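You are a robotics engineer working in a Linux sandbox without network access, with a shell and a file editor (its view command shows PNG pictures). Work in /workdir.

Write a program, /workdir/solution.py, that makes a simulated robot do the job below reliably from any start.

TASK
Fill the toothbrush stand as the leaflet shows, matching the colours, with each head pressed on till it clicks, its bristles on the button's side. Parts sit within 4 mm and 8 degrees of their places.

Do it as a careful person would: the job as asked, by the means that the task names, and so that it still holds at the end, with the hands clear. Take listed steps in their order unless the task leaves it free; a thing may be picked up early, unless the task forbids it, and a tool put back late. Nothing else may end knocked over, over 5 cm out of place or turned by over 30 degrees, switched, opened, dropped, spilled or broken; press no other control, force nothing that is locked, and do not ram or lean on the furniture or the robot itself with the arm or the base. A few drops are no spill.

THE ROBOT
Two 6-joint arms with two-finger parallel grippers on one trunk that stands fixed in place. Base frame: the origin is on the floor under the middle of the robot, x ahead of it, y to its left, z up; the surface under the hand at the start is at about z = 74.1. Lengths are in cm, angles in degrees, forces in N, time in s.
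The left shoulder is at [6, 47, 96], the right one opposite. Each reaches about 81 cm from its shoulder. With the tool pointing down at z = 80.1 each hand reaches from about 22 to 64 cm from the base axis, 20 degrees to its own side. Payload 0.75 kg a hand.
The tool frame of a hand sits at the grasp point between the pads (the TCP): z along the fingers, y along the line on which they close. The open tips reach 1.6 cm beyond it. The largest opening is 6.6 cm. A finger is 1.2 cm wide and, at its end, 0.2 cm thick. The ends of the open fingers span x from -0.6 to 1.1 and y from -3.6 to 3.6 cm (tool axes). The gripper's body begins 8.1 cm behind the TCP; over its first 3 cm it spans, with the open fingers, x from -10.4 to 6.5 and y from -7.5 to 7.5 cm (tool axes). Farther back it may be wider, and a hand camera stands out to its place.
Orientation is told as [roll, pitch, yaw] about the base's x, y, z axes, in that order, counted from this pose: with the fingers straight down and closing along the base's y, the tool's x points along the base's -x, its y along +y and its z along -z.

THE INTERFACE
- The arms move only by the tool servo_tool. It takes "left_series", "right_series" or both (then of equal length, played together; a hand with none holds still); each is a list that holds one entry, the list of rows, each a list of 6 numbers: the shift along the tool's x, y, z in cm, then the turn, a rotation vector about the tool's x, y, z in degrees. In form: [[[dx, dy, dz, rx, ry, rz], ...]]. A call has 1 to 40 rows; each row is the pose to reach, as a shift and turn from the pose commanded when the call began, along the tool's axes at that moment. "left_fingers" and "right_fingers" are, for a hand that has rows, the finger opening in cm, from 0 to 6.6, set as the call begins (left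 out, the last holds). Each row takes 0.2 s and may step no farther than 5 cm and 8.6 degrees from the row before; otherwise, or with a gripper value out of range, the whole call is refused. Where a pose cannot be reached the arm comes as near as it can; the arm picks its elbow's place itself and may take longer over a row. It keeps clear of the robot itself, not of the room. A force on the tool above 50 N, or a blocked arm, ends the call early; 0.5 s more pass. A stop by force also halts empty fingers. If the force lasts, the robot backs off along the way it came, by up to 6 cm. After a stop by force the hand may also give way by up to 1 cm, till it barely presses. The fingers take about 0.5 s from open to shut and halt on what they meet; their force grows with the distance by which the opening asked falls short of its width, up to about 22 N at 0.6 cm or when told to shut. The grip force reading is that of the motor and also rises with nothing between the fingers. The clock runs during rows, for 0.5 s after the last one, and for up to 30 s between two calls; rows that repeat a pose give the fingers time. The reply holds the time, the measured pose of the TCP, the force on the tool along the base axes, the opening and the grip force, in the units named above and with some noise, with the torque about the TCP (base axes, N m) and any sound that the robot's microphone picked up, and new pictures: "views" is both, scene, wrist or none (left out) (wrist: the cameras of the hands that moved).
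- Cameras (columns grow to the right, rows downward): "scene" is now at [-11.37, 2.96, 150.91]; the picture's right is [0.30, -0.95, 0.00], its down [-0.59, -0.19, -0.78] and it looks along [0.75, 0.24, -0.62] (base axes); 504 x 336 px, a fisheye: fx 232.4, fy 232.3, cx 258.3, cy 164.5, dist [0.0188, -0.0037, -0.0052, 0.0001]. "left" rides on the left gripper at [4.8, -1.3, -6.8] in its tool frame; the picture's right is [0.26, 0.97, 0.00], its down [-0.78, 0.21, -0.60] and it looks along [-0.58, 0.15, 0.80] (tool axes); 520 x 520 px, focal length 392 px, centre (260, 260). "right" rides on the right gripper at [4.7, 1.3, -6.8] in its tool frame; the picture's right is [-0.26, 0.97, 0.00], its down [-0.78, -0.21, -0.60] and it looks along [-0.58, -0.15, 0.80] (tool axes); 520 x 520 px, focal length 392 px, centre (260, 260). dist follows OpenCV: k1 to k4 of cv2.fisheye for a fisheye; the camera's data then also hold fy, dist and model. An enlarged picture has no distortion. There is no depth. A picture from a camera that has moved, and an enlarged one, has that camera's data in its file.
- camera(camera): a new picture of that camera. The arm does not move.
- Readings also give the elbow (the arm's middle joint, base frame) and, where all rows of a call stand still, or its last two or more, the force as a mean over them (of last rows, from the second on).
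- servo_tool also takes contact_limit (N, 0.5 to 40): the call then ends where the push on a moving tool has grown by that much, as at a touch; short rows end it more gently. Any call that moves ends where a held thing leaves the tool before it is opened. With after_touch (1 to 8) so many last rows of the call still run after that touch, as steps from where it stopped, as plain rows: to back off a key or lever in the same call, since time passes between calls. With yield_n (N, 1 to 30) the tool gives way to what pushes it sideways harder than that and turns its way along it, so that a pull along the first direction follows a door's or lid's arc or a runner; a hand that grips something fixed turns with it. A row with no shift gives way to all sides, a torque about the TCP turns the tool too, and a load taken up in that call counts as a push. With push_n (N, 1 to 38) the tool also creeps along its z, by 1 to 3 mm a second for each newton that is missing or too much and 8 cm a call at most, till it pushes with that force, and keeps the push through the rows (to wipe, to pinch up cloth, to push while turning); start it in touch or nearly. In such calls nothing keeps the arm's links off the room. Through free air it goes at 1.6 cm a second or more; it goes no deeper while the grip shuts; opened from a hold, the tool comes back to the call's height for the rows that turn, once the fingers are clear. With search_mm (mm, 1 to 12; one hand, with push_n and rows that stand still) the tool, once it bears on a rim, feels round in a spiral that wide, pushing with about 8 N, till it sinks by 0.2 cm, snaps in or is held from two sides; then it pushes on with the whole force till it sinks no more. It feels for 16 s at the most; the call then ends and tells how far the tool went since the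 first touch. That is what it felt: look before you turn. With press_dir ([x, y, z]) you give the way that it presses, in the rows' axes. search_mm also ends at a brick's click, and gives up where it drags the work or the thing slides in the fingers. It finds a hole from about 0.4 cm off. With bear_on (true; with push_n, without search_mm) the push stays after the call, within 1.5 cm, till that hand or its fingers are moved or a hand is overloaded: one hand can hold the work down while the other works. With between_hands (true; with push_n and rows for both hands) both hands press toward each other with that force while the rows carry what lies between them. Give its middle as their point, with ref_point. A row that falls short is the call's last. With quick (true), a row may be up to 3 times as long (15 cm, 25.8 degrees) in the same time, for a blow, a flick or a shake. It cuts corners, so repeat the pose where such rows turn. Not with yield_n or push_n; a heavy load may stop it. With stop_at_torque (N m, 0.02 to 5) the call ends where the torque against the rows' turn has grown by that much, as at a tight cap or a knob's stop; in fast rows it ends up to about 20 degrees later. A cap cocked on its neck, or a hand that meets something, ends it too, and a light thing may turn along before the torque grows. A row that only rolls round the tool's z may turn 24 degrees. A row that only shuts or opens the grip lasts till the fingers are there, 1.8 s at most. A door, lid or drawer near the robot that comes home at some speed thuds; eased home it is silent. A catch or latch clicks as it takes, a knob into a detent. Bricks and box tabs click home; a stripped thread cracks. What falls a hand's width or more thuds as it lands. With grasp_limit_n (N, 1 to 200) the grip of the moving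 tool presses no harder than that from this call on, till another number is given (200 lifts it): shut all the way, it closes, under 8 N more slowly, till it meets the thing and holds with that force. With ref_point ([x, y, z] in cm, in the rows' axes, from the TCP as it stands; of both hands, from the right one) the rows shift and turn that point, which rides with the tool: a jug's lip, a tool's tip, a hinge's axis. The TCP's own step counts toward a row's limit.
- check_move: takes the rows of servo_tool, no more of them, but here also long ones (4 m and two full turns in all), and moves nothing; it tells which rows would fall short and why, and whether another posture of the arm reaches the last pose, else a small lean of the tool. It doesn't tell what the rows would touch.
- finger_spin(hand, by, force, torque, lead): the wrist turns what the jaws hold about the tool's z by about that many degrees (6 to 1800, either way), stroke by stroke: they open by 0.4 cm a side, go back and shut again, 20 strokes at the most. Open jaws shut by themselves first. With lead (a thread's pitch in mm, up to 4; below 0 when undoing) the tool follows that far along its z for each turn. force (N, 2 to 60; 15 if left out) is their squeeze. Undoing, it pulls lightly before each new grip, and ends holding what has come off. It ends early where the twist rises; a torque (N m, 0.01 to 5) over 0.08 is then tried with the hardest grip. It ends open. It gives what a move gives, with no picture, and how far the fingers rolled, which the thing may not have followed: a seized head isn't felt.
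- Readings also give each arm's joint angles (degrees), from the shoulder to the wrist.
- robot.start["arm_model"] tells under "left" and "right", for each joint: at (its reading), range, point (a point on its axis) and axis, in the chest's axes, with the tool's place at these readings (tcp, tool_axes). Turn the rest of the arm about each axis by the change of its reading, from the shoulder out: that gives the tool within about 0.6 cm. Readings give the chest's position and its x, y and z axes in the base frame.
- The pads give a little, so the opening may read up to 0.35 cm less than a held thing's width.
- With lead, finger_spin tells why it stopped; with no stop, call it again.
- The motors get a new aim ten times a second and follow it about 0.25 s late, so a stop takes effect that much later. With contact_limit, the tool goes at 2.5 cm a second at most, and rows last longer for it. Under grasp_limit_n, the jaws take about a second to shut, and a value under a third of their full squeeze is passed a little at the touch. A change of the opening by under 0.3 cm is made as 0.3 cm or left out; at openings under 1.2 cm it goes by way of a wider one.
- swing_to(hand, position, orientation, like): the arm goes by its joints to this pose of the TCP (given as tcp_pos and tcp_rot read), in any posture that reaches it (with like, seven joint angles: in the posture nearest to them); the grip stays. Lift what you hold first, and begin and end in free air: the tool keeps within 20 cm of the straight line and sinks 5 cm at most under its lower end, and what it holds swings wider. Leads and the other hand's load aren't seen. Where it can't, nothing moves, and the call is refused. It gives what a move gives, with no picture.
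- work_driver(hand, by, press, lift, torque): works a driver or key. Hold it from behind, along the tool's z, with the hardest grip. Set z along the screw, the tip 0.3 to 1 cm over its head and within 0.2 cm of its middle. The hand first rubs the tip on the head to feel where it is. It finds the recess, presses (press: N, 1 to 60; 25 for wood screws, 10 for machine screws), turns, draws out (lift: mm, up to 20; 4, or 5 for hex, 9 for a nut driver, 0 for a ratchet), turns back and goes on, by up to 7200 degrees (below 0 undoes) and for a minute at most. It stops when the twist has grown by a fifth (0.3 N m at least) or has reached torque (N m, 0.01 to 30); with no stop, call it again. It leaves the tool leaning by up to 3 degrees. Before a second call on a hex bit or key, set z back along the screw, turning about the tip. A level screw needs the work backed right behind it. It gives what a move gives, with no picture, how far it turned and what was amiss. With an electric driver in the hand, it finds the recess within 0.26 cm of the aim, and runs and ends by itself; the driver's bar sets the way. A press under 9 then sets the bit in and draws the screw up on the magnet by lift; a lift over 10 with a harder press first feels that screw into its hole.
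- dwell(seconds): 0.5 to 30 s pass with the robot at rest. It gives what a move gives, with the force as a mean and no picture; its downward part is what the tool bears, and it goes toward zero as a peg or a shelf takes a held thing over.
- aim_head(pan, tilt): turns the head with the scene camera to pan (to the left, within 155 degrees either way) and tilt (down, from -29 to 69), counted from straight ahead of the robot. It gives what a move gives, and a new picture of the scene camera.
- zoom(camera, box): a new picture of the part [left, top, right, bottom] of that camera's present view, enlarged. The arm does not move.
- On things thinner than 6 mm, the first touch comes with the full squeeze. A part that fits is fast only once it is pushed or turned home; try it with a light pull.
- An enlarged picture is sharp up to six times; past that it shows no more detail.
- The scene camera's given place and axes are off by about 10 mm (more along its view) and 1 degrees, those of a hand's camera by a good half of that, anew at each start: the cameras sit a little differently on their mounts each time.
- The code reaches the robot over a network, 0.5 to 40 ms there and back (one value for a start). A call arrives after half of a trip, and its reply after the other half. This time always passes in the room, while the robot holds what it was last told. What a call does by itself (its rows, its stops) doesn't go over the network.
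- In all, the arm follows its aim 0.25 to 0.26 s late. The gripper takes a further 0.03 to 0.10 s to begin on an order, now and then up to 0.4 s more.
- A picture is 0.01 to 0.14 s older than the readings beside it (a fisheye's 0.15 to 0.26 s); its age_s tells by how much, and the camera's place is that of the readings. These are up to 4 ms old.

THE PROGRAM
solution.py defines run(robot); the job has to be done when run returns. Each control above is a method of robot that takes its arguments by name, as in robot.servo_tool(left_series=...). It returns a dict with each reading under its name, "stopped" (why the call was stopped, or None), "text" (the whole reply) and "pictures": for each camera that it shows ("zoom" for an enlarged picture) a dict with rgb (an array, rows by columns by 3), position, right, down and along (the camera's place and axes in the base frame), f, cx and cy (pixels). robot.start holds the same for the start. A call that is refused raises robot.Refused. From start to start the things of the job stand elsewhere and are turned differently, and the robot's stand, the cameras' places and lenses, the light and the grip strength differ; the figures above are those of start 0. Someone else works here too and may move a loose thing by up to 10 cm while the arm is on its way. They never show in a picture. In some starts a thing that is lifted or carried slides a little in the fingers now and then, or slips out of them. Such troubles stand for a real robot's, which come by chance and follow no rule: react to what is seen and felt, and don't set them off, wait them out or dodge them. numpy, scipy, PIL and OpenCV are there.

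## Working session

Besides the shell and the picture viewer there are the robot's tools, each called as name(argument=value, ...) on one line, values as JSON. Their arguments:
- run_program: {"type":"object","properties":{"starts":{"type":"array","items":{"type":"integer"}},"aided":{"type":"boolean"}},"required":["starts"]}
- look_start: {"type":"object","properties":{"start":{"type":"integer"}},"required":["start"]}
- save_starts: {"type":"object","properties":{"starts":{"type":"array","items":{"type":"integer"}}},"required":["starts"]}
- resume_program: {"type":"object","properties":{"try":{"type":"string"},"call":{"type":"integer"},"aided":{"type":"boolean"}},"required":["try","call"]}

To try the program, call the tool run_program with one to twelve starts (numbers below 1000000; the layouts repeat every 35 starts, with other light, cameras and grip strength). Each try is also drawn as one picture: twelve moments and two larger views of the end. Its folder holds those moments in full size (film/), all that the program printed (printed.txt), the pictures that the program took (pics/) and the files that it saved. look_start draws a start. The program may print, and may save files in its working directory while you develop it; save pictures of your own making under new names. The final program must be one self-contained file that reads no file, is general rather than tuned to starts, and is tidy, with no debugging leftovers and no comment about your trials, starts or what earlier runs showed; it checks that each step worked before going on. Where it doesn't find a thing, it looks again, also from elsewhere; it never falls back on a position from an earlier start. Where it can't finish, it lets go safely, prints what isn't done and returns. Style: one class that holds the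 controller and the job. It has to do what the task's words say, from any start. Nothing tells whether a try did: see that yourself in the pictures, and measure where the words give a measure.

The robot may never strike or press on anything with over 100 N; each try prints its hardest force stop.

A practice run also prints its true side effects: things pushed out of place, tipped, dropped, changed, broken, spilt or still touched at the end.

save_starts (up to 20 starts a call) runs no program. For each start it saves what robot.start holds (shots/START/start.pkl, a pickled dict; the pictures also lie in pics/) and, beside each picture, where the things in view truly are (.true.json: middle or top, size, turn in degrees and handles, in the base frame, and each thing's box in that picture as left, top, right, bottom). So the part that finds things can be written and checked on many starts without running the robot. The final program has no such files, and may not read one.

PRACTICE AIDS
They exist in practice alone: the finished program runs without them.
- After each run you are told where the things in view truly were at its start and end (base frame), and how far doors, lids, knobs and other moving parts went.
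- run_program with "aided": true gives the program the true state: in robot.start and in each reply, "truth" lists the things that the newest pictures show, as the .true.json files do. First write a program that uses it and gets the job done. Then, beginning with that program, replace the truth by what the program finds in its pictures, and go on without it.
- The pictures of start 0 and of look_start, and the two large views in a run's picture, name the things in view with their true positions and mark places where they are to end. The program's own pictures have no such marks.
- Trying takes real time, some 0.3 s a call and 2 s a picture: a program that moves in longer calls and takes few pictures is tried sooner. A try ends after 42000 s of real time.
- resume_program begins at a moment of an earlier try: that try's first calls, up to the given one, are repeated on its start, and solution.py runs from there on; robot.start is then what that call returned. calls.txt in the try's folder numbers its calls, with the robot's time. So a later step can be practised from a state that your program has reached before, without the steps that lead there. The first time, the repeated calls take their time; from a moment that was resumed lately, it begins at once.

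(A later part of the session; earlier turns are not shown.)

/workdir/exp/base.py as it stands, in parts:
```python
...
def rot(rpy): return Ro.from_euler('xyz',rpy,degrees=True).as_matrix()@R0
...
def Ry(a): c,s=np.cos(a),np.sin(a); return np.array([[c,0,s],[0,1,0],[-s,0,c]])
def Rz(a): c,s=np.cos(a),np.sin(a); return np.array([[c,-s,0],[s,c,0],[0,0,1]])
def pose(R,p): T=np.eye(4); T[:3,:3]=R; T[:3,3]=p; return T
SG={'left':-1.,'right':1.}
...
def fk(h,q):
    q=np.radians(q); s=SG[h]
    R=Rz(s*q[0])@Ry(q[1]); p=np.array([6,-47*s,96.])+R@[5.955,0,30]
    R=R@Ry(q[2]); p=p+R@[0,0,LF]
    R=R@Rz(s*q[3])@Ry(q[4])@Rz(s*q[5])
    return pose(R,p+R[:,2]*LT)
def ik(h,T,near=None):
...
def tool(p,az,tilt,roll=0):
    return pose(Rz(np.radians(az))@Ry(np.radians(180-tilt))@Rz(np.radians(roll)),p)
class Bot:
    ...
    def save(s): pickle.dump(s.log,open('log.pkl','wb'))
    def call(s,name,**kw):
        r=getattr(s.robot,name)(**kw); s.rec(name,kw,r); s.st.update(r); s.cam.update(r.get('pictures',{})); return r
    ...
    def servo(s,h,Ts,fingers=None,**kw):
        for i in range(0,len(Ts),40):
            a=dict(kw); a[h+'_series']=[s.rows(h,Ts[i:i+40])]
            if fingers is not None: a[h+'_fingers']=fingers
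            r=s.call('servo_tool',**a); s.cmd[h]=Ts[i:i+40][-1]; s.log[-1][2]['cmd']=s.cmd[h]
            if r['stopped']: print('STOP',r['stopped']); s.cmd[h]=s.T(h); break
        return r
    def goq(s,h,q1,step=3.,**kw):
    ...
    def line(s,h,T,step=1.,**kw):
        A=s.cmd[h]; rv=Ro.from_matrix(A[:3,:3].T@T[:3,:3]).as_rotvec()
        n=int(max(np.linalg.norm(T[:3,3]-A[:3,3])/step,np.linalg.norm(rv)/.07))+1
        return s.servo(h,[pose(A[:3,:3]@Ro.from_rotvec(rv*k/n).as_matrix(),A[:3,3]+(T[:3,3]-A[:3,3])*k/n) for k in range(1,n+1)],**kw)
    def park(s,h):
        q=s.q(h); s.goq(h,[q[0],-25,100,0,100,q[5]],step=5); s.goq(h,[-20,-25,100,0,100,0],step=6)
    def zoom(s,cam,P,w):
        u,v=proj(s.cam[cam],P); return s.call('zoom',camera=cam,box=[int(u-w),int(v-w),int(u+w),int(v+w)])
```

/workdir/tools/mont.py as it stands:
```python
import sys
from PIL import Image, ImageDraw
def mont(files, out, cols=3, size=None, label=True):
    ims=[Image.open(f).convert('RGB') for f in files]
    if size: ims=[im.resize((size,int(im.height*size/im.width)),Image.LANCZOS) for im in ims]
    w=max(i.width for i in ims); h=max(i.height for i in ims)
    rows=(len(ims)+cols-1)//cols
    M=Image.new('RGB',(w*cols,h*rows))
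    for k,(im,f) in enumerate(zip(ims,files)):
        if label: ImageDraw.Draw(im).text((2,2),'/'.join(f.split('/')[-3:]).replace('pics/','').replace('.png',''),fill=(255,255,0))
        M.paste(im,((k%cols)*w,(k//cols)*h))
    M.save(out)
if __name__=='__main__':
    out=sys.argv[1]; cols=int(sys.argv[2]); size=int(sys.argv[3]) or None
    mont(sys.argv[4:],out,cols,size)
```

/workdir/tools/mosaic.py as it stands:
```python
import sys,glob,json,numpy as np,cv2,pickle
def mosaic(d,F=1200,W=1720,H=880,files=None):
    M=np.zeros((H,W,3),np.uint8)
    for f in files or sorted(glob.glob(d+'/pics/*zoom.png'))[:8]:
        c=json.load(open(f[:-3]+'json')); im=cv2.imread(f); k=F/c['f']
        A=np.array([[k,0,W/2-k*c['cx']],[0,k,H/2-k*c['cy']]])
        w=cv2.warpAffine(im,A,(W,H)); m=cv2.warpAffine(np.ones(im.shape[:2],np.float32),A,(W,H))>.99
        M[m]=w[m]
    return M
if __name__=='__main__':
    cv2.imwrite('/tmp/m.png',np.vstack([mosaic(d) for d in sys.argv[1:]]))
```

View /tmp/m.png

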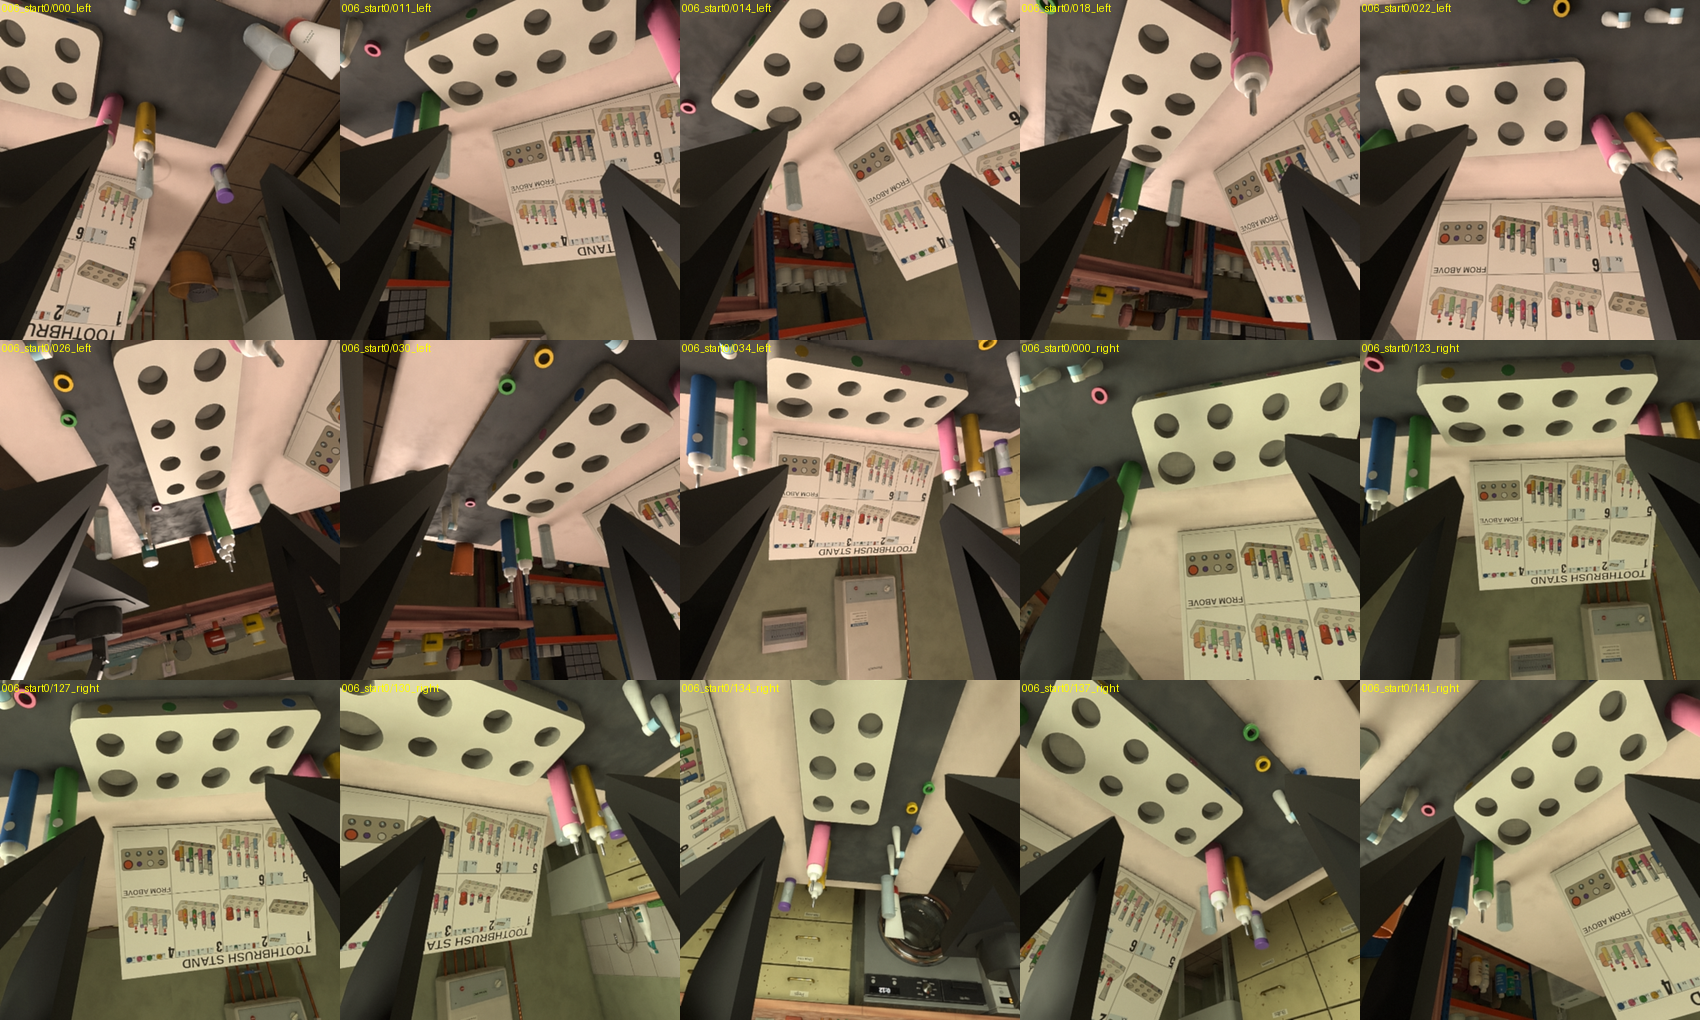

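```bash
cd /workdir; cat > exp/vis.py <<'EOF'
import sys,glob,json,numpy as np,cv2,pickle
sys.path.insert(0,'/workdir/exp')
from base import *
from scipy.optimize import least_squares
np.set_printoptions(precision=2,suppress=True,linewidth=200)
def load(f):
    c=json.load(open(f[:-3]+'json')); c['rgb']=cv2.imread(f)[...,::-1].copy()
    R=np.array([c['right'],c['down'],c['along']]).T; u,_,v=np.linalg.svd(R)
    c['T']=pose(u@v,c['position']); return c
def pr(c,P,T=None):
    T=c['T'] if T is None else T
    d=(P-T[:3,3])@T[:3,:3]; return d[...,:2]/d[...,2:]*c['f']+[c['cx']-.5,c['cy']-.5]
def ray(c,uv,T=None):
    T=c['T'] if T is None else T
    uv=np.array(uv,float); d=np.concatenate([(uv-[c['cx']-.5,c['cy']-.5])/c['f'],np.ones(uv.shape[:-1]+(1,))],-1); return d@T[:3,:3].T
def onz(c,uv,z,T=None):
    T=c['T'] if T is None else T
    d=ray(c,uv,T); return T[:3,3]+d*((z-T[2,3])/d[...,2:])
def samp(im,uv): 
    sh=uv.shape[:-1]; m=uv.reshape(-1,sh[-1],2).astype(np.float32)
    return cv2.remap(im,m,None,cv2.INTER_LINEAR,borderMode=cv2.BORDER_REPLICATE).reshape(sh+im.shape[2:])
def ex(x): return pose(Ro.from_rotvec(x[3:6],degrees=True).as_matrix(),x[:3])
def lg(T): return np.r_[T[:3,3],Ro.from_matrix(T[:3,:3]).as_rotvec(degrees=True)]
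EOF
cat > /tmp/t.py <<'EOF'
import sys; sys.path.insert(0,'exp')
from vis import *
out=[]
for s in (0,6):
    d=f'runs/006_start{s}'; L=pickle.load(open(d+'/log.pkl','rb')); tr={t['name']:t for t in L[0][2]['truth']}
    c=load(sorted(glob.glob(d+'/pics/*zoom.png'))[0])
    Y,B=[np.array(tr[k+' toothbrush handle']['centre']) for k in ('yellow','blue')]
    sc=np.linalg.norm(Y-B)/43; yaw=np.arctan2(*(Y-B)[1::-1])-np.pi/2; z0=tr['blue toothbrush handle']['foot_top_z'][0]
    O=(Y+B)/2; O[2]=z0+2.5*sc; print(sc,np.degrees(yaw),O)
    g=np.stack(np.meshgrid(np.arange(6,-14,-.025),np.arange(18,-18,-.025),[0],indexing='ij'),-1)[:,:,0]
    im=samp(c['rgb'],pr(c,O+sc*g@Rz(yaw).T)); out.append(im)
    gr=cv2.GaussianBlur(im.mean(2).astype(np.float32),(0,0),2); top=np.median(gr[330:380,400:1000])
    cs,_=cv2.findContours((gr<top*.75).astype(np.uint8),cv2.RETR_LIST,cv2.CHAIN_APPROX_NONE)
    for k in cs:
        if 5000<cv2.contourArea(cv2.convexHull(k))<60000:
            (u,v),(a,b),_=cv2.fitEllipse(cv2.convexHull(k)); print(np.array([6-v*.025,18-u*.025,a*.025,b*.025]))
cv2.imwrite('/tmp/m.png',cv2.resize(np.vstack(out)[...,::-1],None,fx=.625,fy=.625,interpolation=cv2.INTER_AREA))
EOF
python3 /tmp/t.py
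```

```text
1.0003595892147532 -5.737100551529385 [47.05 -0.3  77.4 ]
[-13.33  15.88   1.76   5.88]
[ -5.29 -12.21   3.08   3.19]
[-5.22 -5.6   3.08  3.18]
[-5.16  0.99  3.08  3.18]
[-5.1   7.56  3.08  3.17]
[ 0.86 -5.71  3.14  3.2 ]
[0.97 7.44 3.37 3.49]
[0.92 0.87 3.88 4.  ]
1.0649563198663898 11.334470279592026 [52.7  10.15 77.56]
[-12.41  17.43   2.2    4.69]
[ -7.52 -16.25   1.73   4.45]
[-4.97 -8.51  2.7   2.85]
[-4.88 -2.71  2.68  2.86]
[-4.78  3.1   2.67  2.87]
[-4.69  8.9   2.66  2.88]
[ 0.55 -2.78  2.76  2.86]
[0.75 8.85 2.97 3.13]
[0.64 3.02 3.37 3.59]
```

View /tmp/m.png

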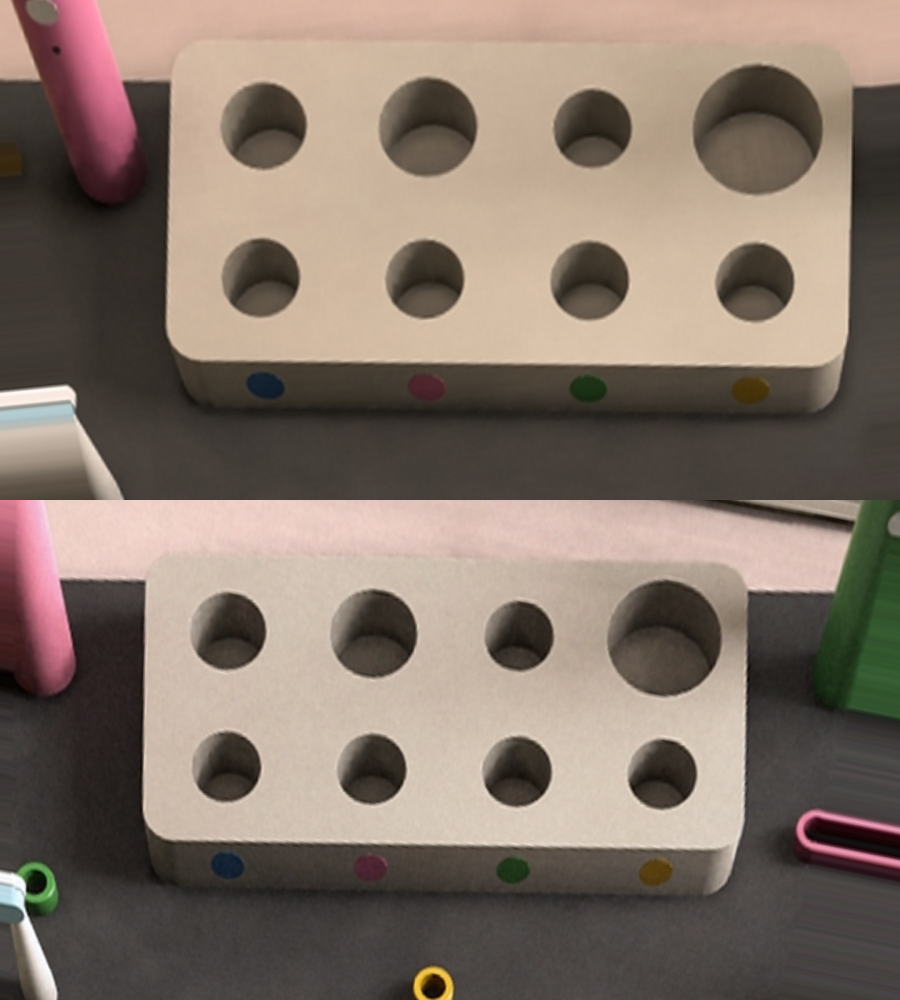

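```bash
cd /workdir; cat >> exp/vis.py <<'EOF'
HOLES=np.array([[-3.05,9.9,1.6],[-3.05,3.3,1.6],[-3.05,-3.3,1.6],[-3.05,-9.9,1.6],[3.05,9.9,1.75],[3.05,3.3,2.0],[3.05,-3.3,1.6],[3.05,-9.9,2.6]])
ANG=np.linspace(0,2*np.pi,32,endpoint=False); CIR=np.stack([np.cos(ANG),np.sin(ANG),0*ANG],1)
def rims(S,sc,grow=0,H=HOLES):
    P=np.c_[H[:,:2],np.zeros(8)][:,None]+(H[:,2,None,None]+grow)*CIR
    return (sc*P.reshape(-1,3))@S[:3,:3].T+S[:3,3]
def coarse(c,S,sc,rng=70,rolls=(-6,-3,0,3,6)):
    g=np.log(cv2.GaussianBlur(c['rgb'].mean(2).astype(np.float32),(0,0),1.5)+20); best=(-1e9,)
    sh=np.stack(np.meshgrid(np.arange(-rng,rng+1,3.),np.arange(-rng,rng+1,3.)),-1).reshape(-1,1,2)
    for roll in rolls:
      for dz in (-1.5,0,1.5):
        T=c['T']@ex([0,0,dz,0,0,roll]); o=pr(c,rims(S,sc,.5)[::2],T); i=pr(c,rims(S,sc,-.5)[::2],T)
        s=np.clip(samp(g,o+sh)-samp(g,i+sh),-.3,.3).mean(1); k=s.argmax()
        if s[k]>best[0]: best=(s[k],T,sh[k,0])
    s,T,sh=best; P=rims(S,sc); uv=pr(c,P,T)+sh
    x=least_squares(lambda x:np.r_[(pr(c,P,T@ex(x))-uv).ravel()*.05,x[:3]],np.zeros(6)).x
    return s,T@ex(x)
def edges(c,S,sc,T,w):
    g=cv2.GaussianBlur(c['rgb'].mean(2).astype(np.float32),(0,0),.6)
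    P=rims(S,sc); uv=pr(c,P,T); t=uv.reshape(8,-1,2); t=(np.roll(t,-1,1)-np.roll(t,1,1)).reshape(-1,2); n=np.c_[t[:,1],-t[:,0]]; n/=np.linalg.norm(n,axis=1)[:,None]
    n*=np.sign(((pr(c,rims(S,sc,.1),T)-uv)*n).sum(1))[:,None]
    o=np.arange(-w-1,w+1.1,.5); p=samp(g,uv[:,None]+o[:,None]*n[:,None]); d=p[:,4:]-p[:,:-4]; k=np.clip(d.argmax(1),1,d.shape[1]-2); i=np.arange(len(k))
    a,b,e=d[i,k-1],d[i,k],d[i,k+1]; off=o[k+2]+.5*np.clip(.5*(a-e)/(a-2*b+e-1e-6),-1,1)
    q=uv+n*off[:,None]; ok=(b>10)&(q>3).all(1)&(q<c['rgb'].shape[0]-4).all(1)
    return q,n,ok
def refine(c,S,sc,T):
    P=rims(S,sc)
    for w in (8,5,3,2):
        q,n,ok=edges(c,S,sc,T,w)
        r=least_squares(lambda x:((pr(c,P,T@ex(x))-q)*n).sum(1)[ok],np.zeros(6),loss='cauchy',f_scale=w/6); T=T@ex(r.x)
    e=((pr(c,P,T)-q)*n).sum(1); ok&=np.abs(e)<1
    return T,q,n,ok,np.sqrt((e[ok]**2).mean())
EOF
cat > exp/cal1.py <<'EOF'
import sys; sys.path.insert(0,'exp')
from vis import *
for d in sys.argv[1:]:
    L=pickle.load(open(d+'/log.pkl','rb')); tr={t['name']:t for t in L[0][2]['truth']}
    c=load(sorted(glob.glob(d+'/pics/*zoom.png'))[0])
    Y,B=[np.array(tr[k+' toothbrush handle']['centre']) for k in ('yellow','blue')]
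    sc=tr['blue toothbrush handle']['size'][2]/14.9; yaw=np.arctan2(*(Y-B)[1::-1])-np.pi/2; z0=tr['blue toothbrush handle']['foot_top_z'][0]
    O=(Y+B)/2; O[2]=z0+2.6*sc; S=pose(Rz(yaw),O+Rz(yaw)@[-3,0,0])
    s,T=coarse(c,S,sc,rolls=(0,)); T,q,n,ok,e=refine(c,S,sc,T); print('scene',s,e,ok.sum(),lg(np.linalg.inv(c['T'])@T))
    obs=[dict(h='scene',c={k:v for k,v in c.items() if k!='rgb'},T=T,uv=q,n=n,ok=ok)]
    fs=[f for f in sorted(glob.glob(d+'/pics/*t.png')) if '/000_' not in f]
    ls=[(l[1]['camera'],L[i-1][2]) for i,l in enumerate(L) if l[0]=='camera']
    for f,(h,st) in zip(fs,ls):
        c=load(f); s,T=coarse(c,S,sc); T,q,n,ok,e=refine(c,S,sc,T); Q=np.delete(st[h+'_joint angles'],2)
        Tt=pose(rot(st[h+'_tcp_rot']),st[h+'_tcp_pos']); M=np.linalg.inv(Tt)@c['T']
        if len(obs)%4==0: print(h[0],Q.round(0),round(float(s),2),round(e,2),ok.sum(),lg(np.linalg.inv(Tt)@T@np.linalg.inv(M)))
        if ok.sum()>150: obs.append(dict(h=h,c={k:v for k,v in c.items() if k!='rgb'},T=T,uv=q,n=n,ok=ok,q=Q,Tt=Tt,st=st,f=f))
    pickle.dump((S,sc,obs),open(d+'/obs.pkl','wb'))
EOF
python3 exp/cal1.py runs/006_start0 runs/006_start6
```

```text
scene 0.3 0.38961416624330547 256 [-0.3   1.07 -0.64  0.4  -1.32 -0.42]
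l [ 50.  31.  49.   5. 102.  28.] 0.27 0.53 199 [ 1.19 -1.21 -0.34 -3.77 -3.45  1.47]
l [ 39.  -5. 112.  23.  49. -17.] 0.3 0.5 223 [ 1.34 -1.08 -0.6  -3.21  0.88  5.18]
l [ 64. -11. 129.  -8.  22.  36.] 0.3 0.53 232 [ 1.43 -1.96 -0.57 -0.32 -1.2   6.46]
l [60. 16. 86. -5. 57. 48.] 0.3 0.5 229 [ 1.11 -1.56 -0.41 -1.71 -3.31  4.95]
l [ 67.   4. 105. -24.  55.  21.] 0.3 0.54 230 [ 0.49 -1.27 -0.82 -2.9  -2.22  5.1 ]
l [ 85.  50.  28. -39. 100. 110.] 0.29 0.49 214 [ 1.44 -1.45 -1.63  3.56 -3.86  1.7 ]
l [49. 10. 98. -3. 56. -5.] 0.25 0.53 179 [ 0.85 -0.96 -0.61 -3.6  -0.32  5.  ]
r [ 70.  18.  88. -23.  66.  68.] 0.29 0.53 230 [ 0.62  0.68 -1.45 -1.37 -2.9   0.08]
r [ 63.  50.  19.  -5. 108.  89.] 0.3 0.51 232 [ 1.14 -0.11 -1.23 -2.57 -2.16  1.18]
r [ 69.  -7. 122. -34.  37.  89.] 0.3 0.52 243 [ 0.93  0.89 -1.59 -2.18 -1.35 -0.63]
r [ 50.  16.  89.   6.  64. -16.] 0.3 0.5 228 [-0.14  0.15 -1.05  2.49 -1.58 -0.22]
r [ 56.  30.  48.  -1. 102.  -2.] 0.3 0.53 244 [-0.01  0.59 -1.2   2.77 -2.26  1.13]
r [54. 21. 66. -2. 88. -5.] 0.3 0.51 238 [-0.07  0.34 -1.3   2.76 -2.11  0.64]
r [50. 28. 66. -0. 82. -8.] 0.29 0.48 209 [-0.14  0.17 -1.12  2.7  -1.93  0.41]
r [62. 44. 41. -8. 92. 59.] 0.28 0.54 222 [ 0.71  0.48 -1.2  -0.84 -3.26  0.82]
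scene 0.3 0.37743684225611146 255 [ 1.44 -0.04 -1.85 -0.39 -0.5  -0.81]
l [ 40.  39.  49.  -4.  99. -23.] 0.3 0.51 240 [ 0.5   1.12 -0.46  0.3   3.04  1.63]
l [ 68.   9. 104. -31.  61.  64.] 0.27 0.46 211 [-0.52  1.49  0.15 -2.57  0.91  1.96]
l [ 39.  43.  30.  -6. 111. -66.] 0.3 0.5 250 [ 0.96  0.88 -0.6   2.91  1.79  1.65]
l [ 29.  19.  64.   2.  90. -35.] 0.3 0.47 256 [ 0.34  1.2  -0.72  1.1   3.03  1.81]
l [ 44.   3. 104.  -1.  50.  25.] 0.3 0.46 251 [-0.17  1.16 -0.11 -1.53  2.4   2.12]
l [42. 19. 76.  0. 77. -5.] 0.3 0.49 249 [ 0.17  1.07 -0.33 -0.59  2.9   1.88]
l [ 61.   4.  95. -22.  66.  47.] 0.3 0.46 250 [-0.33  1.42 -0.03 -2.32  1.49  1.99]
r [ 65.  40.  51. -18.  72.  25.] 0.3 0.47 238 [ 0.78  0.46 -1.8  -1.64 -2.03 -0.56]
r [60. 32. 53. -7. 74. 34.] 0.3 0.48 250 [ 0.87  0.58 -2.   -1.7  -1.95 -0.56]
r [66. 27. 70. -9. 58. 36.] 0.3 0.5 248 [ 0.89  0.65 -1.95 -1.61 -1.79 -0.27]
r [61. 22. 85. -8. 44. 21.] 0.3 0.47 240 [ 0.77  0.42 -1.88 -1.09 -2.21  0.  ]
r [ 68.  29.  62. -16.  70.  34.] 0.3 0.47 248 [ 0.95  0.59 -1.96 -1.65 -1.83 -0.52]
r [ 53.  32.  52.   5.  83. -10.] 0.3 0.5 255 [ 0.67  0.68 -1.95 -0.22 -2.77 -0.63]
r [ 53.   5. 104.   8.  38. -35.] 0.28 0.46 247 [ 0.73  0.33 -2.09  0.98 -2.44  0.11]
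r [ 86.  56.  30. -44.  85. 116.] 0.29 0.47 240 [ 1.35  0.16 -2.08 -1.36  1.13 -1.  ]
```

```bash
cd /workdir; cat > exp/cal2.py <<'EOF'
import sys; sys.path.insert(0,'exp')
from vis import *
from scipy.sparse import lil_matrix
# free per-picture poses, common geometry + intrinsics
for d in sys.argv[1:]:
    S,sc,obs=pickle.load(open(d+'/obs.pkl','rb'))
    def geo(x):
        H=HOLES.copy(); H[:,2]+=x[:8]; H[4:,0]+=x[8:12]; H[4:,1]+=x[12:16]; return H
    def one(o,g,y):
        P=rims(S,sc,H=geo(g))[o['ok']]; T=o['T']@ex(y); c=o['c']; dd=(P-T[:3,3])@T[:3,:3]; u=dd[:,:2]/dd[:,2:]
        k={'left':g[16:20],'right':g[20:24],'scene':np.zeros(4)}[o['h']]
        u=u*(1+k[0]/100+k[1]/100*(u**2).sum(1)[:,None])*c['f']+[c['cx']-.5+k[2],c['cy']-.5+k[3]]
        return ((u-o['uv'][o['ok']])*o['n'][o['ok']]).sum(1)+g[24]
    G=25; g=np.zeros(G); Y=np.zeros((len(obs),6))
    for it in range(6):
        A=np.zeros((G+6*len(obs),)*2); b=np.zeros(len(A)); R=[]
        for i,o in enumerate(obs):
            z=np.r_[g,Y[i]]; r=one(o,g,Y[i]); J=np.array([(one(o,(z+e)[:G],(z+e)[G:])-r)/1e-4 for e in np.eye(G+6)*1e-4]).T
            w=1/(1+(r/.4)**2); ix=np.r_[:G,G+6*i:G+6*i+6]; A[np.ix_(ix,ix)]+=J.T@(J*w[:,None]); b[ix]+=J.T@(r*w); R.append(r)
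        s=-np.linalg.solve(A+1e-6*np.eye(len(A)),b); g+=s[:G]; Y+=s[G:].reshape(-1,6)
    print(np.concatenate(R).std(),np.median(np.abs(np.concatenate(R)))); print(geo(g).T.round(3).tolist()); print(g[16:], .2*np.sqrt(np.diag(np.linalg.inv(A+1e-6*np.eye(len(A)))))[16:G])
EOF
python3 exp/cal2.py runs/006_start0 runs/006_start6
```

```text
0.13628180042314172 0.07918245680726049
[[-3.05, -3.05, -3.05, -3.05, 3.031, 3.027, 3.027, 3.026], [9.9, 3.3, -3.3, -9.9, 9.901, 3.302, -3.296, -9.896], [1.586, 1.585, 1.585, 1.584, 1.739, 1.987, 1.574, 2.605]]
[-0.08 -0.04  0.06 -0.5   0.22  0.06 -0.15  0.16 -0.44] [0.09 0.06 0.14 0.41 0.12 0.05 0.13 0.46 0.01]
0.14047252788785936 0.07962657142691976
[[-3.05, -3.05, -3.05, -3.05, 3.029, 3.026, 3.027, 3.025], [9.9, 3.3, -3.3, -9.9, 9.901, 3.305, -3.29, -9.887], [1.585, 1.585, 1.584, 1.583, 1.738, 1.985, 1.574, 2.603]]
[ 0.05  0.05 -0.2  -1.11  0.56  0.21  0.07  0.72 -0.36] [0.11 0.06 0.13 0.38 0.12 0.06 0.19 0.65 0.01]
```

```bash
cd /workdir; cat > exp/cal3.py <<'EOF'
import sys; sys.path.insert(0,'exp')
from vis import *
H=HOLES.copy(); H[4:,0]=3.027; H[:,2]=[1.585]*4+[1.739,1.986,1.574,2.604]
def frames(h,q):
    q=np.radians(q); s=SG[h]; p0=np.array([6,-47*s,96.])
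    R1=Rz(s*q[0]); R2=R1@Ry(q[1]); p2=p0+R2@[5.955,0,30]; R3=R2@Ry(q[2]); p4=p2+R3@[0,0,LF]; R4=R3@Rz(s*q[3]); R5=R4@Ry(q[4]); R6=R5@Rz(s*q[5])
    pts=[p0,p0,p2,p4,p4,p4]; ax=[s*R1[:,2],R1[:,1],R2[:,1],s*R3[:,2],R4[:,1],s*R5[:,2]]
    m=[(1,.79,p0+R2@[2,0,22.6]),(2,.32,p2+R3@[0,0,10.6]),(3,.41,p2+R3@[0,0,25]),(4,.115,p4+R5@[0,0,4.7]),(5,.6,p4+R6@[-1,0,10])]
    tau=np.array([sum(np.cross((c-pts[j])/100,[0,0,-9.81*k])@ax[j] for l,k,c in m if l>=j) for j in range(6)])
    return tau
def prep(d):
    S,sc,obs=pickle.load(open(d+'/obs.pkl','rb')); L=pickle.load(open(d+'/log.pkl','rb'))
    cm=[L[i-2][2]['cmd'] for i,l in enumerate(L) if l[0]=='camera']; fs=[f for f in sorted(glob.glob(d+'/pics/*t.png')) if '/000_' not in f]
    for o in obs:
        P=rims(np.eye(4),1,H=H)[o['ok']]; C=np.linalg.inv(S)@o['T']; C[:3,3]/=sc
        f=lambda y:((pr(o['c'],P,C@ex(y))-o['uv'][o['ok']])*o['n'][o['ok']]).sum(1)-.4
        r=least_squares(f,np.zeros(6),loss='cauchy',f_scale=.3); o['C']=C@ex(r.x); o['W']=np.linalg.cholesky(np.linalg.inv(np.linalg.inv(r.jac.T@r.jac)*.2**2+np.diag([.02]*3+[.05]*3)**2)).T
        if o['h']!='scene': o['tau']=frames(o['h'],o['q']); o['lag']=ik(o['h'],cm[fs.index(o['f'])],o['q'])-o['q']
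    return S,sc,obs[1:]
def fit(S,sc,obs,use):
    M={h:np.linalg.inv(o['Tt'])@o['c']['T'] for o in obs for h in [o['h']]}
    def res(x,raw=False):
        S1=S@ex(x[:6]); s1=sc*(1+x[6]/100); out=[]
        for o in obs:
            p=x[7:].reshape(2,-1,6)[int(o['h']=='right')]; q=ik(o['h'],o['c']['T']@np.linalg.inv(M[o['h']]),o['q'])
            T=fk(o['h'],q+p[0]+p[1]*o['tau']+p[3]*np.tanh(o['tau']/.05)+p[5]*np.sign(o['lag']))@M[o['h']]@ex(p[2]); B=pose(np.eye(3),[6,-47*SG[o['h']],96]); T=B@ex(p[4])@np.linalg.inv(B)@T
            C=np.linalg.inv(S1)@T; C[:3,3]/=s1; e=lg(np.linalg.inv(o['C'])@C); out.append(e if raw else o['W']@e)
        if raw: return np.array(out)
        sg=np.r_[5,5,5,1e-3,1e-3,5,5,np.tile(np.repeat([s if u else 1e-4 for s,u in zip((5,2,1,1,1,.5),use)],6),2)]
        return np.r_[np.concatenate(out),x/sg]
    r=least_squares(res,np.zeros(7+72),max_nfev=8); x=r.x
    print(use,'chi',np.sqrt((r.fun[:6*len(obs)]**2).mean()).round(2),res(x,True).std(0),'stand',x[:7])
    for n,a,b,u in zip(('off','sag','mount','back','base','dir'),*x[7:].reshape(2,-1,6),use):
        if u: print('   ',n,a,b)
    return res(x,True)
if __name__=='__main__':
  for d in sys.argv[1:]:
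    a=prep(d)
    for use in ((1,0,1,0,0,0),(1,1,1,0,0,0),(1,1,1,1,0,1),(1,1,1,1,1,1)): fit(*a,use)
EOF
python3 exp/cal3.py runs/006_start0 runs/006_start6
```

```text
(1, 0, 1, 0, 0, 0) chi 1.14 [0.04 0.06 0.03 0.07 0.05 0.05] stand [-0.05  0.34  0.05 -0.    0.    0.22 -1.95]
    off [ 1.25  0.32  0.02 -4.41 -0.9  -0.94] [ 1.18  0.24 -0.46 -1.8  -1.88  1.57]
    mount [-0.66 -0.7  -0.84  0.26 -0.19 -0.03] [-0.32  0.26 -0.41  0.03 -0.15  0.  ]
(1, 1, 1, 0, 0, 0) chi 1.05 [0.04 0.06 0.03 0.07 0.05 0.05] stand [ 0.02  0.37 -0.04 -0.    0.    0.23 -1.96]
    off [ 1.19  0.38  0.4  -4.41 -0.97 -0.98] [ 1.12  0.6  -1.35 -1.79 -1.88  1.5 ]
    sag [ 0.   -0.   -0.11  0.15  0.38  1.61] [ 0.   -0.03  0.23  0.32 -0.2   0.35]
    mount [-0.64 -0.74 -0.78  0.22 -0.21 -0.04] [-0.32  0.25 -0.39 -0.03 -0.12  0.02]
(1, 1, 1, 1, 0, 1) chi 1.03 [0.04 0.05 0.03 0.07 0.05 0.05] stand [ 0.02  0.37 -0.04 -0.    0.    0.23 -1.93]
    off [ 1.19  0.36  0.27 -4.43 -0.94 -0.98] [ 1.11  0.58 -1.22 -1.78 -1.91  1.5 ]
    sag [-0.   -0.   -0.08  0.11  0.47  0.12] [-0.   -0.03  0.21  0.31 -0.36 -0.  ]
    mount [-0.64 -0.74 -0.79  0.22 -0.22 -0.05] [-0.31  0.26 -0.39 -0.04 -0.12  0.02]
    back [ 0.    0.01  0.01  0.   -0.06  0.1 ] [-0.    0.02 -0.05  0.    0.06  0.04]
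    dir [ 0.   -0.    0.    0.01 -0.   -0.01] [0.01 0.   0.01 0.02 0.01 0.02]
(1, 1, 1, 1, 1, 1) chi 0.56 [0.03 0.02 0.02 0.04 0.04 0.03] stand [ 0.09  0.33  0.19 -0.   -0.    0.33 -2.15]
    off [ 0.95 -0.12  0.41 -4.31 -0.81 -1.03] [ 0.9  -0.29 -0.59 -1.92 -1.71  1.21]
    sag [-0.    0.   -0.09 -0.23  0.01  0.04] [-0.   -0.    0.07 -0.02 -0.24 -0.01]
    mount [-0.58 -0.7  -0.85  0.21 -0.36 -0.15] [-0.4   0.31 -0.47 -0.06 -0.1   0.03]
    back [-0.   -0.    0.02  0.   -0.03  0.04] [-0.   -0.01 -0.02 -0.01  0.01 -0.02]
    base [ 0.01 -0.26  0.08  0.46  0.01 -0.04] [-0.01  0.25 -0.09 -0.21  0.41  0.04]
    dir [ 0.01 -0.    0.   -0.   -0.01 -0.01] [ 0.01  0.   -0.    0.01  0.    0.  ]
(1, 0, 1, 0, 0, 0) chi 1.62 [0.05 0.1  0.05 0.09 0.07 0.05] stand [-0.74  0.69  0.05  0.   -0.    0.8  -2.28]
    off [-0.74 -0.11  0.06 -0.35  2.66 -1.74] [ 0.37 -0.2   0.56  1.38 -1.93 -1.08]
    mount [ 0.37 -0.01  0.49  0.31 -0.14 -0.05] [-0.02  0.24 -1.4  -0.52  0.15  0.06]
(1, 1, 1, 0, 0, 0) chi 1.6 [0.05 0.1  0.05 0.1  0.07 0.04] stand [-0.74  0.71  0.06  0.   -0.    0.8  -2.27]
    off [-0.75 -0.13  0.4  -0.36  2.69 -1.74] [ 0.39 -0.17  0.67  1.38 -1.91 -1.07]
    sag [-0.   -0.   -0.09  0.24 -0.01  1.36] [-0.   -0.   -0.04 -0.15 -0.17 -0.4 ]
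    mount [ 0.37 -0.02  0.5   0.28 -0.15 -0.06] [-0.02  0.26 -1.42 -0.49  0.14  0.05]
(1, 1, 1, 1, 0, 1) chi 1.53 [0.05 0.09 0.05 0.1  0.07 0.05] stand [-0.76  0.71  0.04  0.   -0.    0.8  -2.32]
    off [-0.75 -0.13  0.25 -0.35  2.72 -1.74] [ 0.4  -0.13  0.63  1.38 -1.95 -1.05]
    sag [ 0.   -0.   -0.05 -0.15  0.37 -0.01] [ 0.   -0.01 -0.03 -0.12 -0.26  0.01]
    mount [ 0.37 -0.03  0.51  0.24 -0.15 -0.06] [-0.02  0.24 -1.39 -0.5   0.13  0.05]
    back [ 0.   -0.01  0.01  0.11 -0.1   0.06] [ 0.   -0.01  0.03 -0.01  0.05 -0.02]
    dir [-0.04 -0.   -0.   -0.   -0.01 -0.01] [-0.    0.01 -0.    0.01  0.    0.  ]
(1, 1, 1, 1, 1, 1) chi 1.33 [0.05 0.07 0.05 0.05 0.06 0.04] stand [-0.73  0.64 -0.05 -0.   -0.    0.7  -2.13]
    off [-0.55 -0.06  0.13 -0.53  2.61 -1.67] [ 0.38  0.27  0.77  1.34 -2.01 -0.98]
    sag [-0.   -0.01 -0.03 -0.25  0.15 -0.04] [-0.   -0.01 -0.08  0.15 -0.11 -0.01]
    mount [ 0.32 -0.05  0.46  0.15 -0.02  0.03] [ 0.02  0.24 -1.39 -0.48  0.08  0.01]
    back [ 0.   -0.    0.    0.09 -0.07 -0.06] [ 0.    0.01  0.03 -0.01  0.04  0.01]
    base [ 0.07  0.09  0.04 -0.16  0.4   0.02] [-0.04 -0.11 -0.04  0.34 -0.15  0.02]
    dir [-0.04 -0.01  0.01 -0.01 -0.02 -0.01] [-0.    0.01 -0.    0.01  0.    0.  ]
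```

```bash
cd /workdir; cat > exp/cal4.py <<'EOF'
import sys; sys.path.insert(0,'exp')
from cal3 import *
def fk2(h,q,E):
    q=np.radians(q); s=SG[h]; I=np.eye(3); z=np.zeros(3)
    return pose(I,[6,-47*s,96.])@ex(E[0])@pose(Rz(s*q[0]),z)@ex(E[1])@pose(Ry(q[1]),z)@pose(I,[5.955,0,30])@ex(E[2])@pose(Ry(q[2]),z)@pose(I,[0,0,30])@ex(E[3])@pose(Rz(s*q[3]),z)@ex(E[4])@pose(Ry(q[4]),z)@ex(E[5])@pose(Rz(s*q[5]),[0,0,LT])
def fit(S,sc,obs,sig,show=False):
    M={h:np.linalg.inv(o['Tt'])@o['c']['T'] for o in obs for h in [o['h']]}
    for o in obs: o['qq']=ik(o['h'],o['c']['T']@np.linalg.inv(M[o['h']]),o['q'])
    sg=np.r_[5,5,5,0,0,5,5,sig.ravel(),sig.ravel()]; on=sg>0
    def res(y,raw=False):
        x=np.zeros(len(sg)); x[on]=y
        S1=S@ex(x[:6]); s1=sc*(1+x[6]/100); out=[]
        for o in obs:
            p=x[7:].reshape(2,-1,6)[int(o['h']=='right')]
            T=fk2(o['h'],o['qq']+p[7]*o['tau'],p)@M[o['h']]@ex(p[6])
            C=np.linalg.inv(S1)@T; C[:3,3]/=s1; e=lg(np.linalg.inv(o['C'])@C)
            if raw:
                Ct=o['C'].copy(); Ct[:3,3]*=s1; D=T@np.linalg.inv(Ct); A=Rz(SG[o['h']]*np.radians(o['q'][0])); out.append(np.r_[A.T@(D[:3,3]-S1[:3,3]),o['lag'][0]])
            else: out.append(o['W']@e)
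        if raw: return np.array(out)
        return np.r_[np.concatenate(out),y/sg[on]]
    r=least_squares(res,np.zeros(on.sum()),max_nfev=8); x=np.zeros(len(sg)); x[on]=r.x
    print('chi',np.sqrt((r.fun[:6*len(obs)]**2).mean()).round(2),res(r.x,True).std(0).round(3)[:3].tolist(),'stand',x[:7])
    if show:
        for a,b in zip(*x[7:].reshape(2,-1,6)): print('   ',a,b)
        e=res(r.x,True); print((e[:,1]*100).round(0).astype(int)); print(np.sign(e[:,3]).astype(int))
for d in sys.argv[1:]:
    a=prep(d)
    sig=np.zeros((8,6)); sig[0,5]=sig[1,4]=sig[2,4]=sig[3,5]=sig[4,4]=sig[5,5]=5; sig[6]=1; fit(*a,sig)
    sig[0,3:5]=1; fit(*a,sig)
    sig[0,:3]=.3; fit(*a,sig)
    sig[7]=1; fit(*a,sig)
    sig[sig==0]=.3; fit(*a,sig,True)
EOF
python3 exp/cal4.py runs/006_start0 runs/006_start6
```

```text
chi 1.14 [0.036, 0.031, 0.037] stand [-0.05  0.34  0.05  0.    0.    0.22 -1.95]
chi 0.91 [0.028, 0.026, 0.023] stand [-0.08  0.34  0.06  0.    0.    0.3  -2.12]
chi 0.61 [0.022, 0.018, 0.014] stand [ 0.09  0.34  0.15  0.    0.    0.35 -2.15]
chi 0.58 [0.02, 0.017, 0.014] stand [ 0.09  0.34  0.19  0.    0.    0.34 -2.14]
chi 0.5 [0.015, 0.014, 0.014] stand [ 0.22  0.35  0.02  0.    0.    0.36 -1.81]
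    [ 0.   -0.1   0.05  0.36  0.02 -1.01] [-0.    0.1  -0.05 -0.24  0.46  0.89]
    [-0.07  0.01  0.05 -0.12  0.05 -0.  ] [-0.04  0.   -0.05 -0.01 -0.26  0.  ]
    [ 0.03  0.01  0.14 -0.05  0.41 -0.01] [ 0.01  0.    0.06 -0.03 -0.56 -0.01]
    [ 0.08  0.01  0.07 -0.16 -0.04  4.4 ] [ 0.05  0.    0.06 -0.1  -0.03 -1.92]
    [-0.05 -0.03  0.07  0.06 -0.86  0.02] [-0.01  0.01  0.06  0.06 -1.69 -0.01]
    [ 0.01 -0.03 -0.01 -0.09 -0.    1.08] [ 0.    0.01 -0.04 -0.04 -0.01  1.18]
    [-0.59 -0.8  -0.76  0.22 -0.35 -0.14] [-0.41  0.25 -0.43 -0.05 -0.11  0.02]
    [-0.   -0.01 -0.09 -0.18  0.01  0.16] [ 0.   -0.    0.03 -0.16 -0.24 -0.07]
[ 0  2 -1  2  1  0 -1 -2 -1  1  2  2 -1 -1 -3  1  2  0  0 -2 -1  2  0 -1 -1 -1 -1  1  1  2  2  0  1 -1  0  1  3  0  1 -2  0 -1 -1 -1  1  0 -2 -1  1 -4  3  2 -2 -2 -1  0  1  0  2 -1]
[-1  1  1 -1 -1  1 -1  1 -1  1  1  1 -1  1  1  1  1 -1  1  1 -1 -1 -1 -1  1  1  1  1 -1  1 -1 -1 -1  1  1  1  1 -1 -1  1 -1  1  1 -1 -1  1  1 -1  1  1 -1 -1 -1  1 -1 -1  1  1 -1  1]
chi 1.62 [0.046, 0.072, 0.029] stand [-0.74  0.69  0.05  0.    0.    0.8  -2.28]
chi 1.43 [0.041, 0.069, 0.019] stand [-0.7   0.71  0.03  0.    0.    0.78 -2.13]
chi 1.41 [0.04, 0.068, 0.019] stand [-0.75  0.71  0.    0.    0.    0.77 -2.11]
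chi 1.4 [0.038, 0.068, 0.019] stand [-0.74  0.69 -0.01  0.    0.    0.77 -2.1 ]
chi 1.19 [0.031, 0.058, 0.022] stand [-0.8   1.16  0.02  0.    0.    0.98 -2.15]
    [ 0.01 -0.01 -0.   -0.15  0.6   0.75] [-0.01  0.01  0.    0.24 -0.16  0.64]
    [-0.54  0.   -0.   -0.23  0.54  0.  ] [ 0.14  0.01  0.   -0.06 -0.16  0.  ]
    [-0.    0.   -0.04  0.11 -0.36  0.29] [-0.    0.01  0.04  0.    1.    0.06]
    [ 0.14  0.    0.05 -0.05 -0.07  0.84] [-0.04  0.01  0.03  0.02  0.02  1.37]
    [-0.18 -0.03  0.05  0.05  2.51  0.  ] [-0.03 -0.01  0.03 -0.02 -2.03  0.01]
    [ 0.28 -0.03  0.    0.17  0.01  1.78] [ 0.01 -0.01 -0.09 -0.02 -0.01 -0.94]
    [0.3  0.16 0.15 0.22 0.02 0.07] [ 0.02  0.11 -1.19 -0.49  0.1   0.03]
    [ 0.   -0.03 -0.05 -0.16 -0.16 -0.37] [ 0.    0.01 -0.08  0.1   0.09 -0.01]
[ -5   3  -5  -9  -2  -2 -10  -3   1   3   1  -5   4   0   0   2  -2   0   3   3  -8 -12  -1   4  -3  36  -5   3   6  -1   0  -1  -1   0   0   0   0   0   1  -1  -1   2   1   0   1  -1   0   0  -1
   0   2  -2  -1   1   0   0   2  -2   1  -2]
[-1 -1 -1  1  1 -1  1 -1 -1  1 -1 -1 -1 -1  1 -1  1 -1  1 -1  1  1 -1 -1  1 -1 -1  1 -1  1  1  1  1 -1 -1 -1 -1 -1  1 -1 -1 -1  1 -1 -1 -1 -1  1 -1  1  1 -1 -1 -1 -1  1  1  1  1 -1]
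```

```bash
cd /workdir; cat > /tmp/t.py <<'EOF'
import sys; sys.path.insert(0,'exp'); sys.argv=sys.argv[:1]
from cal4 import *
S,sc,obs=prep('runs/006_start6')
for i in (24,25,26):
    o=obs[i]; print(o['f'],o['q'],o['tau'],o['lag'],o['ok'].sum(),o['st']['left_force'])
print(np.array([o['tau'] for o in obs[:30]]).T[3:])
sig=np.zeros((8,6)); sig[0,5]=sig[1,4]=sig[2,4]=sig[3,5]=sig[4,4]=sig[5,5]=5; sig[6]=1; sig[0,3:5]=1; sig[0,:3]=.3; sig[7]=1
obs[25]['W']*=.01
fit(S,sc,obs,sig,True)
EOF
python3 /tmp/t.py
```

```text
runs/006_start6/pics/099_left.png [50.3 24.1 64.3 -4.  88.2 72.1] [0.   6.86 3.5  0.1  0.06 0.  ] [ 0.14 -0.16 -0.01  0.17 -0.3   0.39] 243 [-3.3, 3.6, -1.4]
runs/006_start6/pics/103_left.png [ 46.9  54.5  20.5  -5.2 104.4  69.1] [ 0.    8.82  3.35  0.11  0.03 -0.  ] [-0.01 -1.38  2.6   0.45 -1.55 -0.  ] 212 [-3.3, 4.1, -1.7]
runs/006_start6/pics/106_left.png [ 33.3  22.1  80.8   2.3  71.1 -14.5] [ 0.    6.66  3.48 -0.04  0.12  0.  ] [-0.3  -1.45  0.65  0.62 -0.6  -0.63] 220 [4.5, -2.7, 0.2]
[[ 0.17 -0.04 -0.16  0.03  0.26 -0.09  0.19  0.3  -0.07  0.18 -0.04  0.01 -0.08  0.08 -0.17 -0.05  0.09 -0.17  0.12  0.03  0.1   0.02  0.32 -0.01  0.1   0.11 -0.04  0.25 -0.09  0.06]
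 [ 0.09  0.37  0.01 -0.03  0.06  0.22  0.04  0.06  0.18  0.14  0.07 -0.02  0.15  0.1   0.25  0.12  0.15  0.17  0.09  0.3   0.03 -0.01  0.03  0.15  0.06  0.03  0.12  0.18  0.15  0.16]
 [ 0.    0.    0.   -0.    0.   -0.   -0.   -0.01 -0.01  0.01 -0.    0.   -0.   -0.    0.02 -0.   -0.    0.01 -0.01  0.01  0.   -0.   -0.02 -0.    0.   -0.    0.   -0.01 -0.01 -0.  ]]
chi 0.63 [0.043, 0.072, 0.019] stand [-0.75  0.71 -0.01  0.    0.    0.77 -2.35]
    [ 0.01  0.09 -0.02 -0.14  0.37  0.67] [-0.   -0.1   0.02  0.25 -0.13  0.45]
    [ 0.    0.    0.    0.   -0.21  0.  ] [0.   0.   0.   0.   0.22 0.  ]
    [0.   0.   0.   0.   0.34 0.  ] [0.   0.   0.   0.   0.62 0.  ]
    [0.   0.   0.   0.   0.   0.52] [0.   0.   0.   0.   0.   1.36]
    [0.   0.   0.   0.   2.56 0.  ] [ 0.    0.    0.    0.   -1.98  0.  ]
    [0.   0.   0.   0.   0.   1.69] [ 0.    0.    0.    0.    0.   -0.99]
    [ 0.28 -0.    0.51  0.22 -0.03  0.04] [ 0.01  0.21 -1.32 -0.48  0.09  0.02]
    [-0.   -0.01 -0.05  0.04 -0.11 -0.22] [-0.   -0.01 -0.04  0.06 -0.04 -0.08]
[ 1  6 -2 -3  0  1  2 -2  0  2 -1  2  2 -2  3  1  1  0  1  3  0  0  1  0 -2 55 -1  0  1  0  0 -1 -1 -2  0  0  1  0  1 -2 -1  3  1  0  1 -1 -1 -1 -1  0  2 -2 -2  2  0  0  2 -1  1 -1]
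[-1 -1 -1  1  1 -1  1 -1 -1  1 -1 -1 -1 -1  1 -1  1 -1  1 -1  1  1 -1 -1  1 -1 -1  1 -1  1  1  1  1 -1 -1 -1 -1 -1  1 -1 -1 -1  1 -1 -1 -1 -1  1 -1  1  1 -1 -1 -1 -1  1  1  1  1 -1]
```

```bash
cd /workdir
cat exp/base.py > solution.py; cat >> solution.py <<'EOF'
def run(robot):
    b=Bot(robot); rng=np.random.default_rng(0)
    for h in SG: b.park(h)
    b.call('aim_head',pan=0,tilt=52)
    # side views of parts
    def shots(h,T,items):
        up=T.copy(); up[2,3]=100
        b.goq(h,ik(h,up),step=5); b.line(h,T); b.call('dwell',seconds=1); b.call('camera',camera=h)
        for P,size in items:
            c=b.cam[h]; d=(np.array(P)-c['position'])@c['along']; w=max(44,size/2/d*c['f'])
            try: b.zoom(h,P,w)
            except robot.Refused as e: print(e)
        b.line(h,up)
    shots('left',tool([25,24,85],-5,60),[([48.6,16,82.4],17),([48.6,16,87.5],6),([34.9,17.4,78.4],8),([59.4,36.9,78.1],10)])
    shots('left',tool([46,48,81.5],-125,55),[([33.8,39.2,80.5],14),([35.4,33.7,79.8],11),([35.5,22.5,78.4],8)])
    b.goq('left',[-20,-25,100,0,100,0],step=5)
    shots('right',tool([30,-48,80.5],85,55),[([27.4,-33.7,77.4],6),([31.2,-20.3,78.4],8),([34.8,-16.2,75.4],3),([44.9,-21.7,86],9),([40.2,-38,78.3],10)])
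    # the left gripper, seen by the right camera
    b.goq('right',ik('right',tool([36,-18,102],90,54)),step=5)
    for roll,op in ((0,6.6),(90,6.6),(90,2.)):
        b.goq('left',ik('left',tool([36,14,98],-roll,0)),step=5,fingers=op); b.call('dwell',seconds=1); b.call('camera',camera='right')
        b.zoom('right',[36,14,107],135); b.zoom('right',[36,14,101],55)
    h='left'; q=ik(h,tool([44,8,96],-45,35)); b.goq(h,q)
    for j in (0,1,2,4):
        q[j]+=2.5; b.goq(h,q,step=.5)
        for k in range(16): q[j]+=.04; b.servo(h,[fk(h,q)])
    b.save()
EOF
```

```text
(no output)
```

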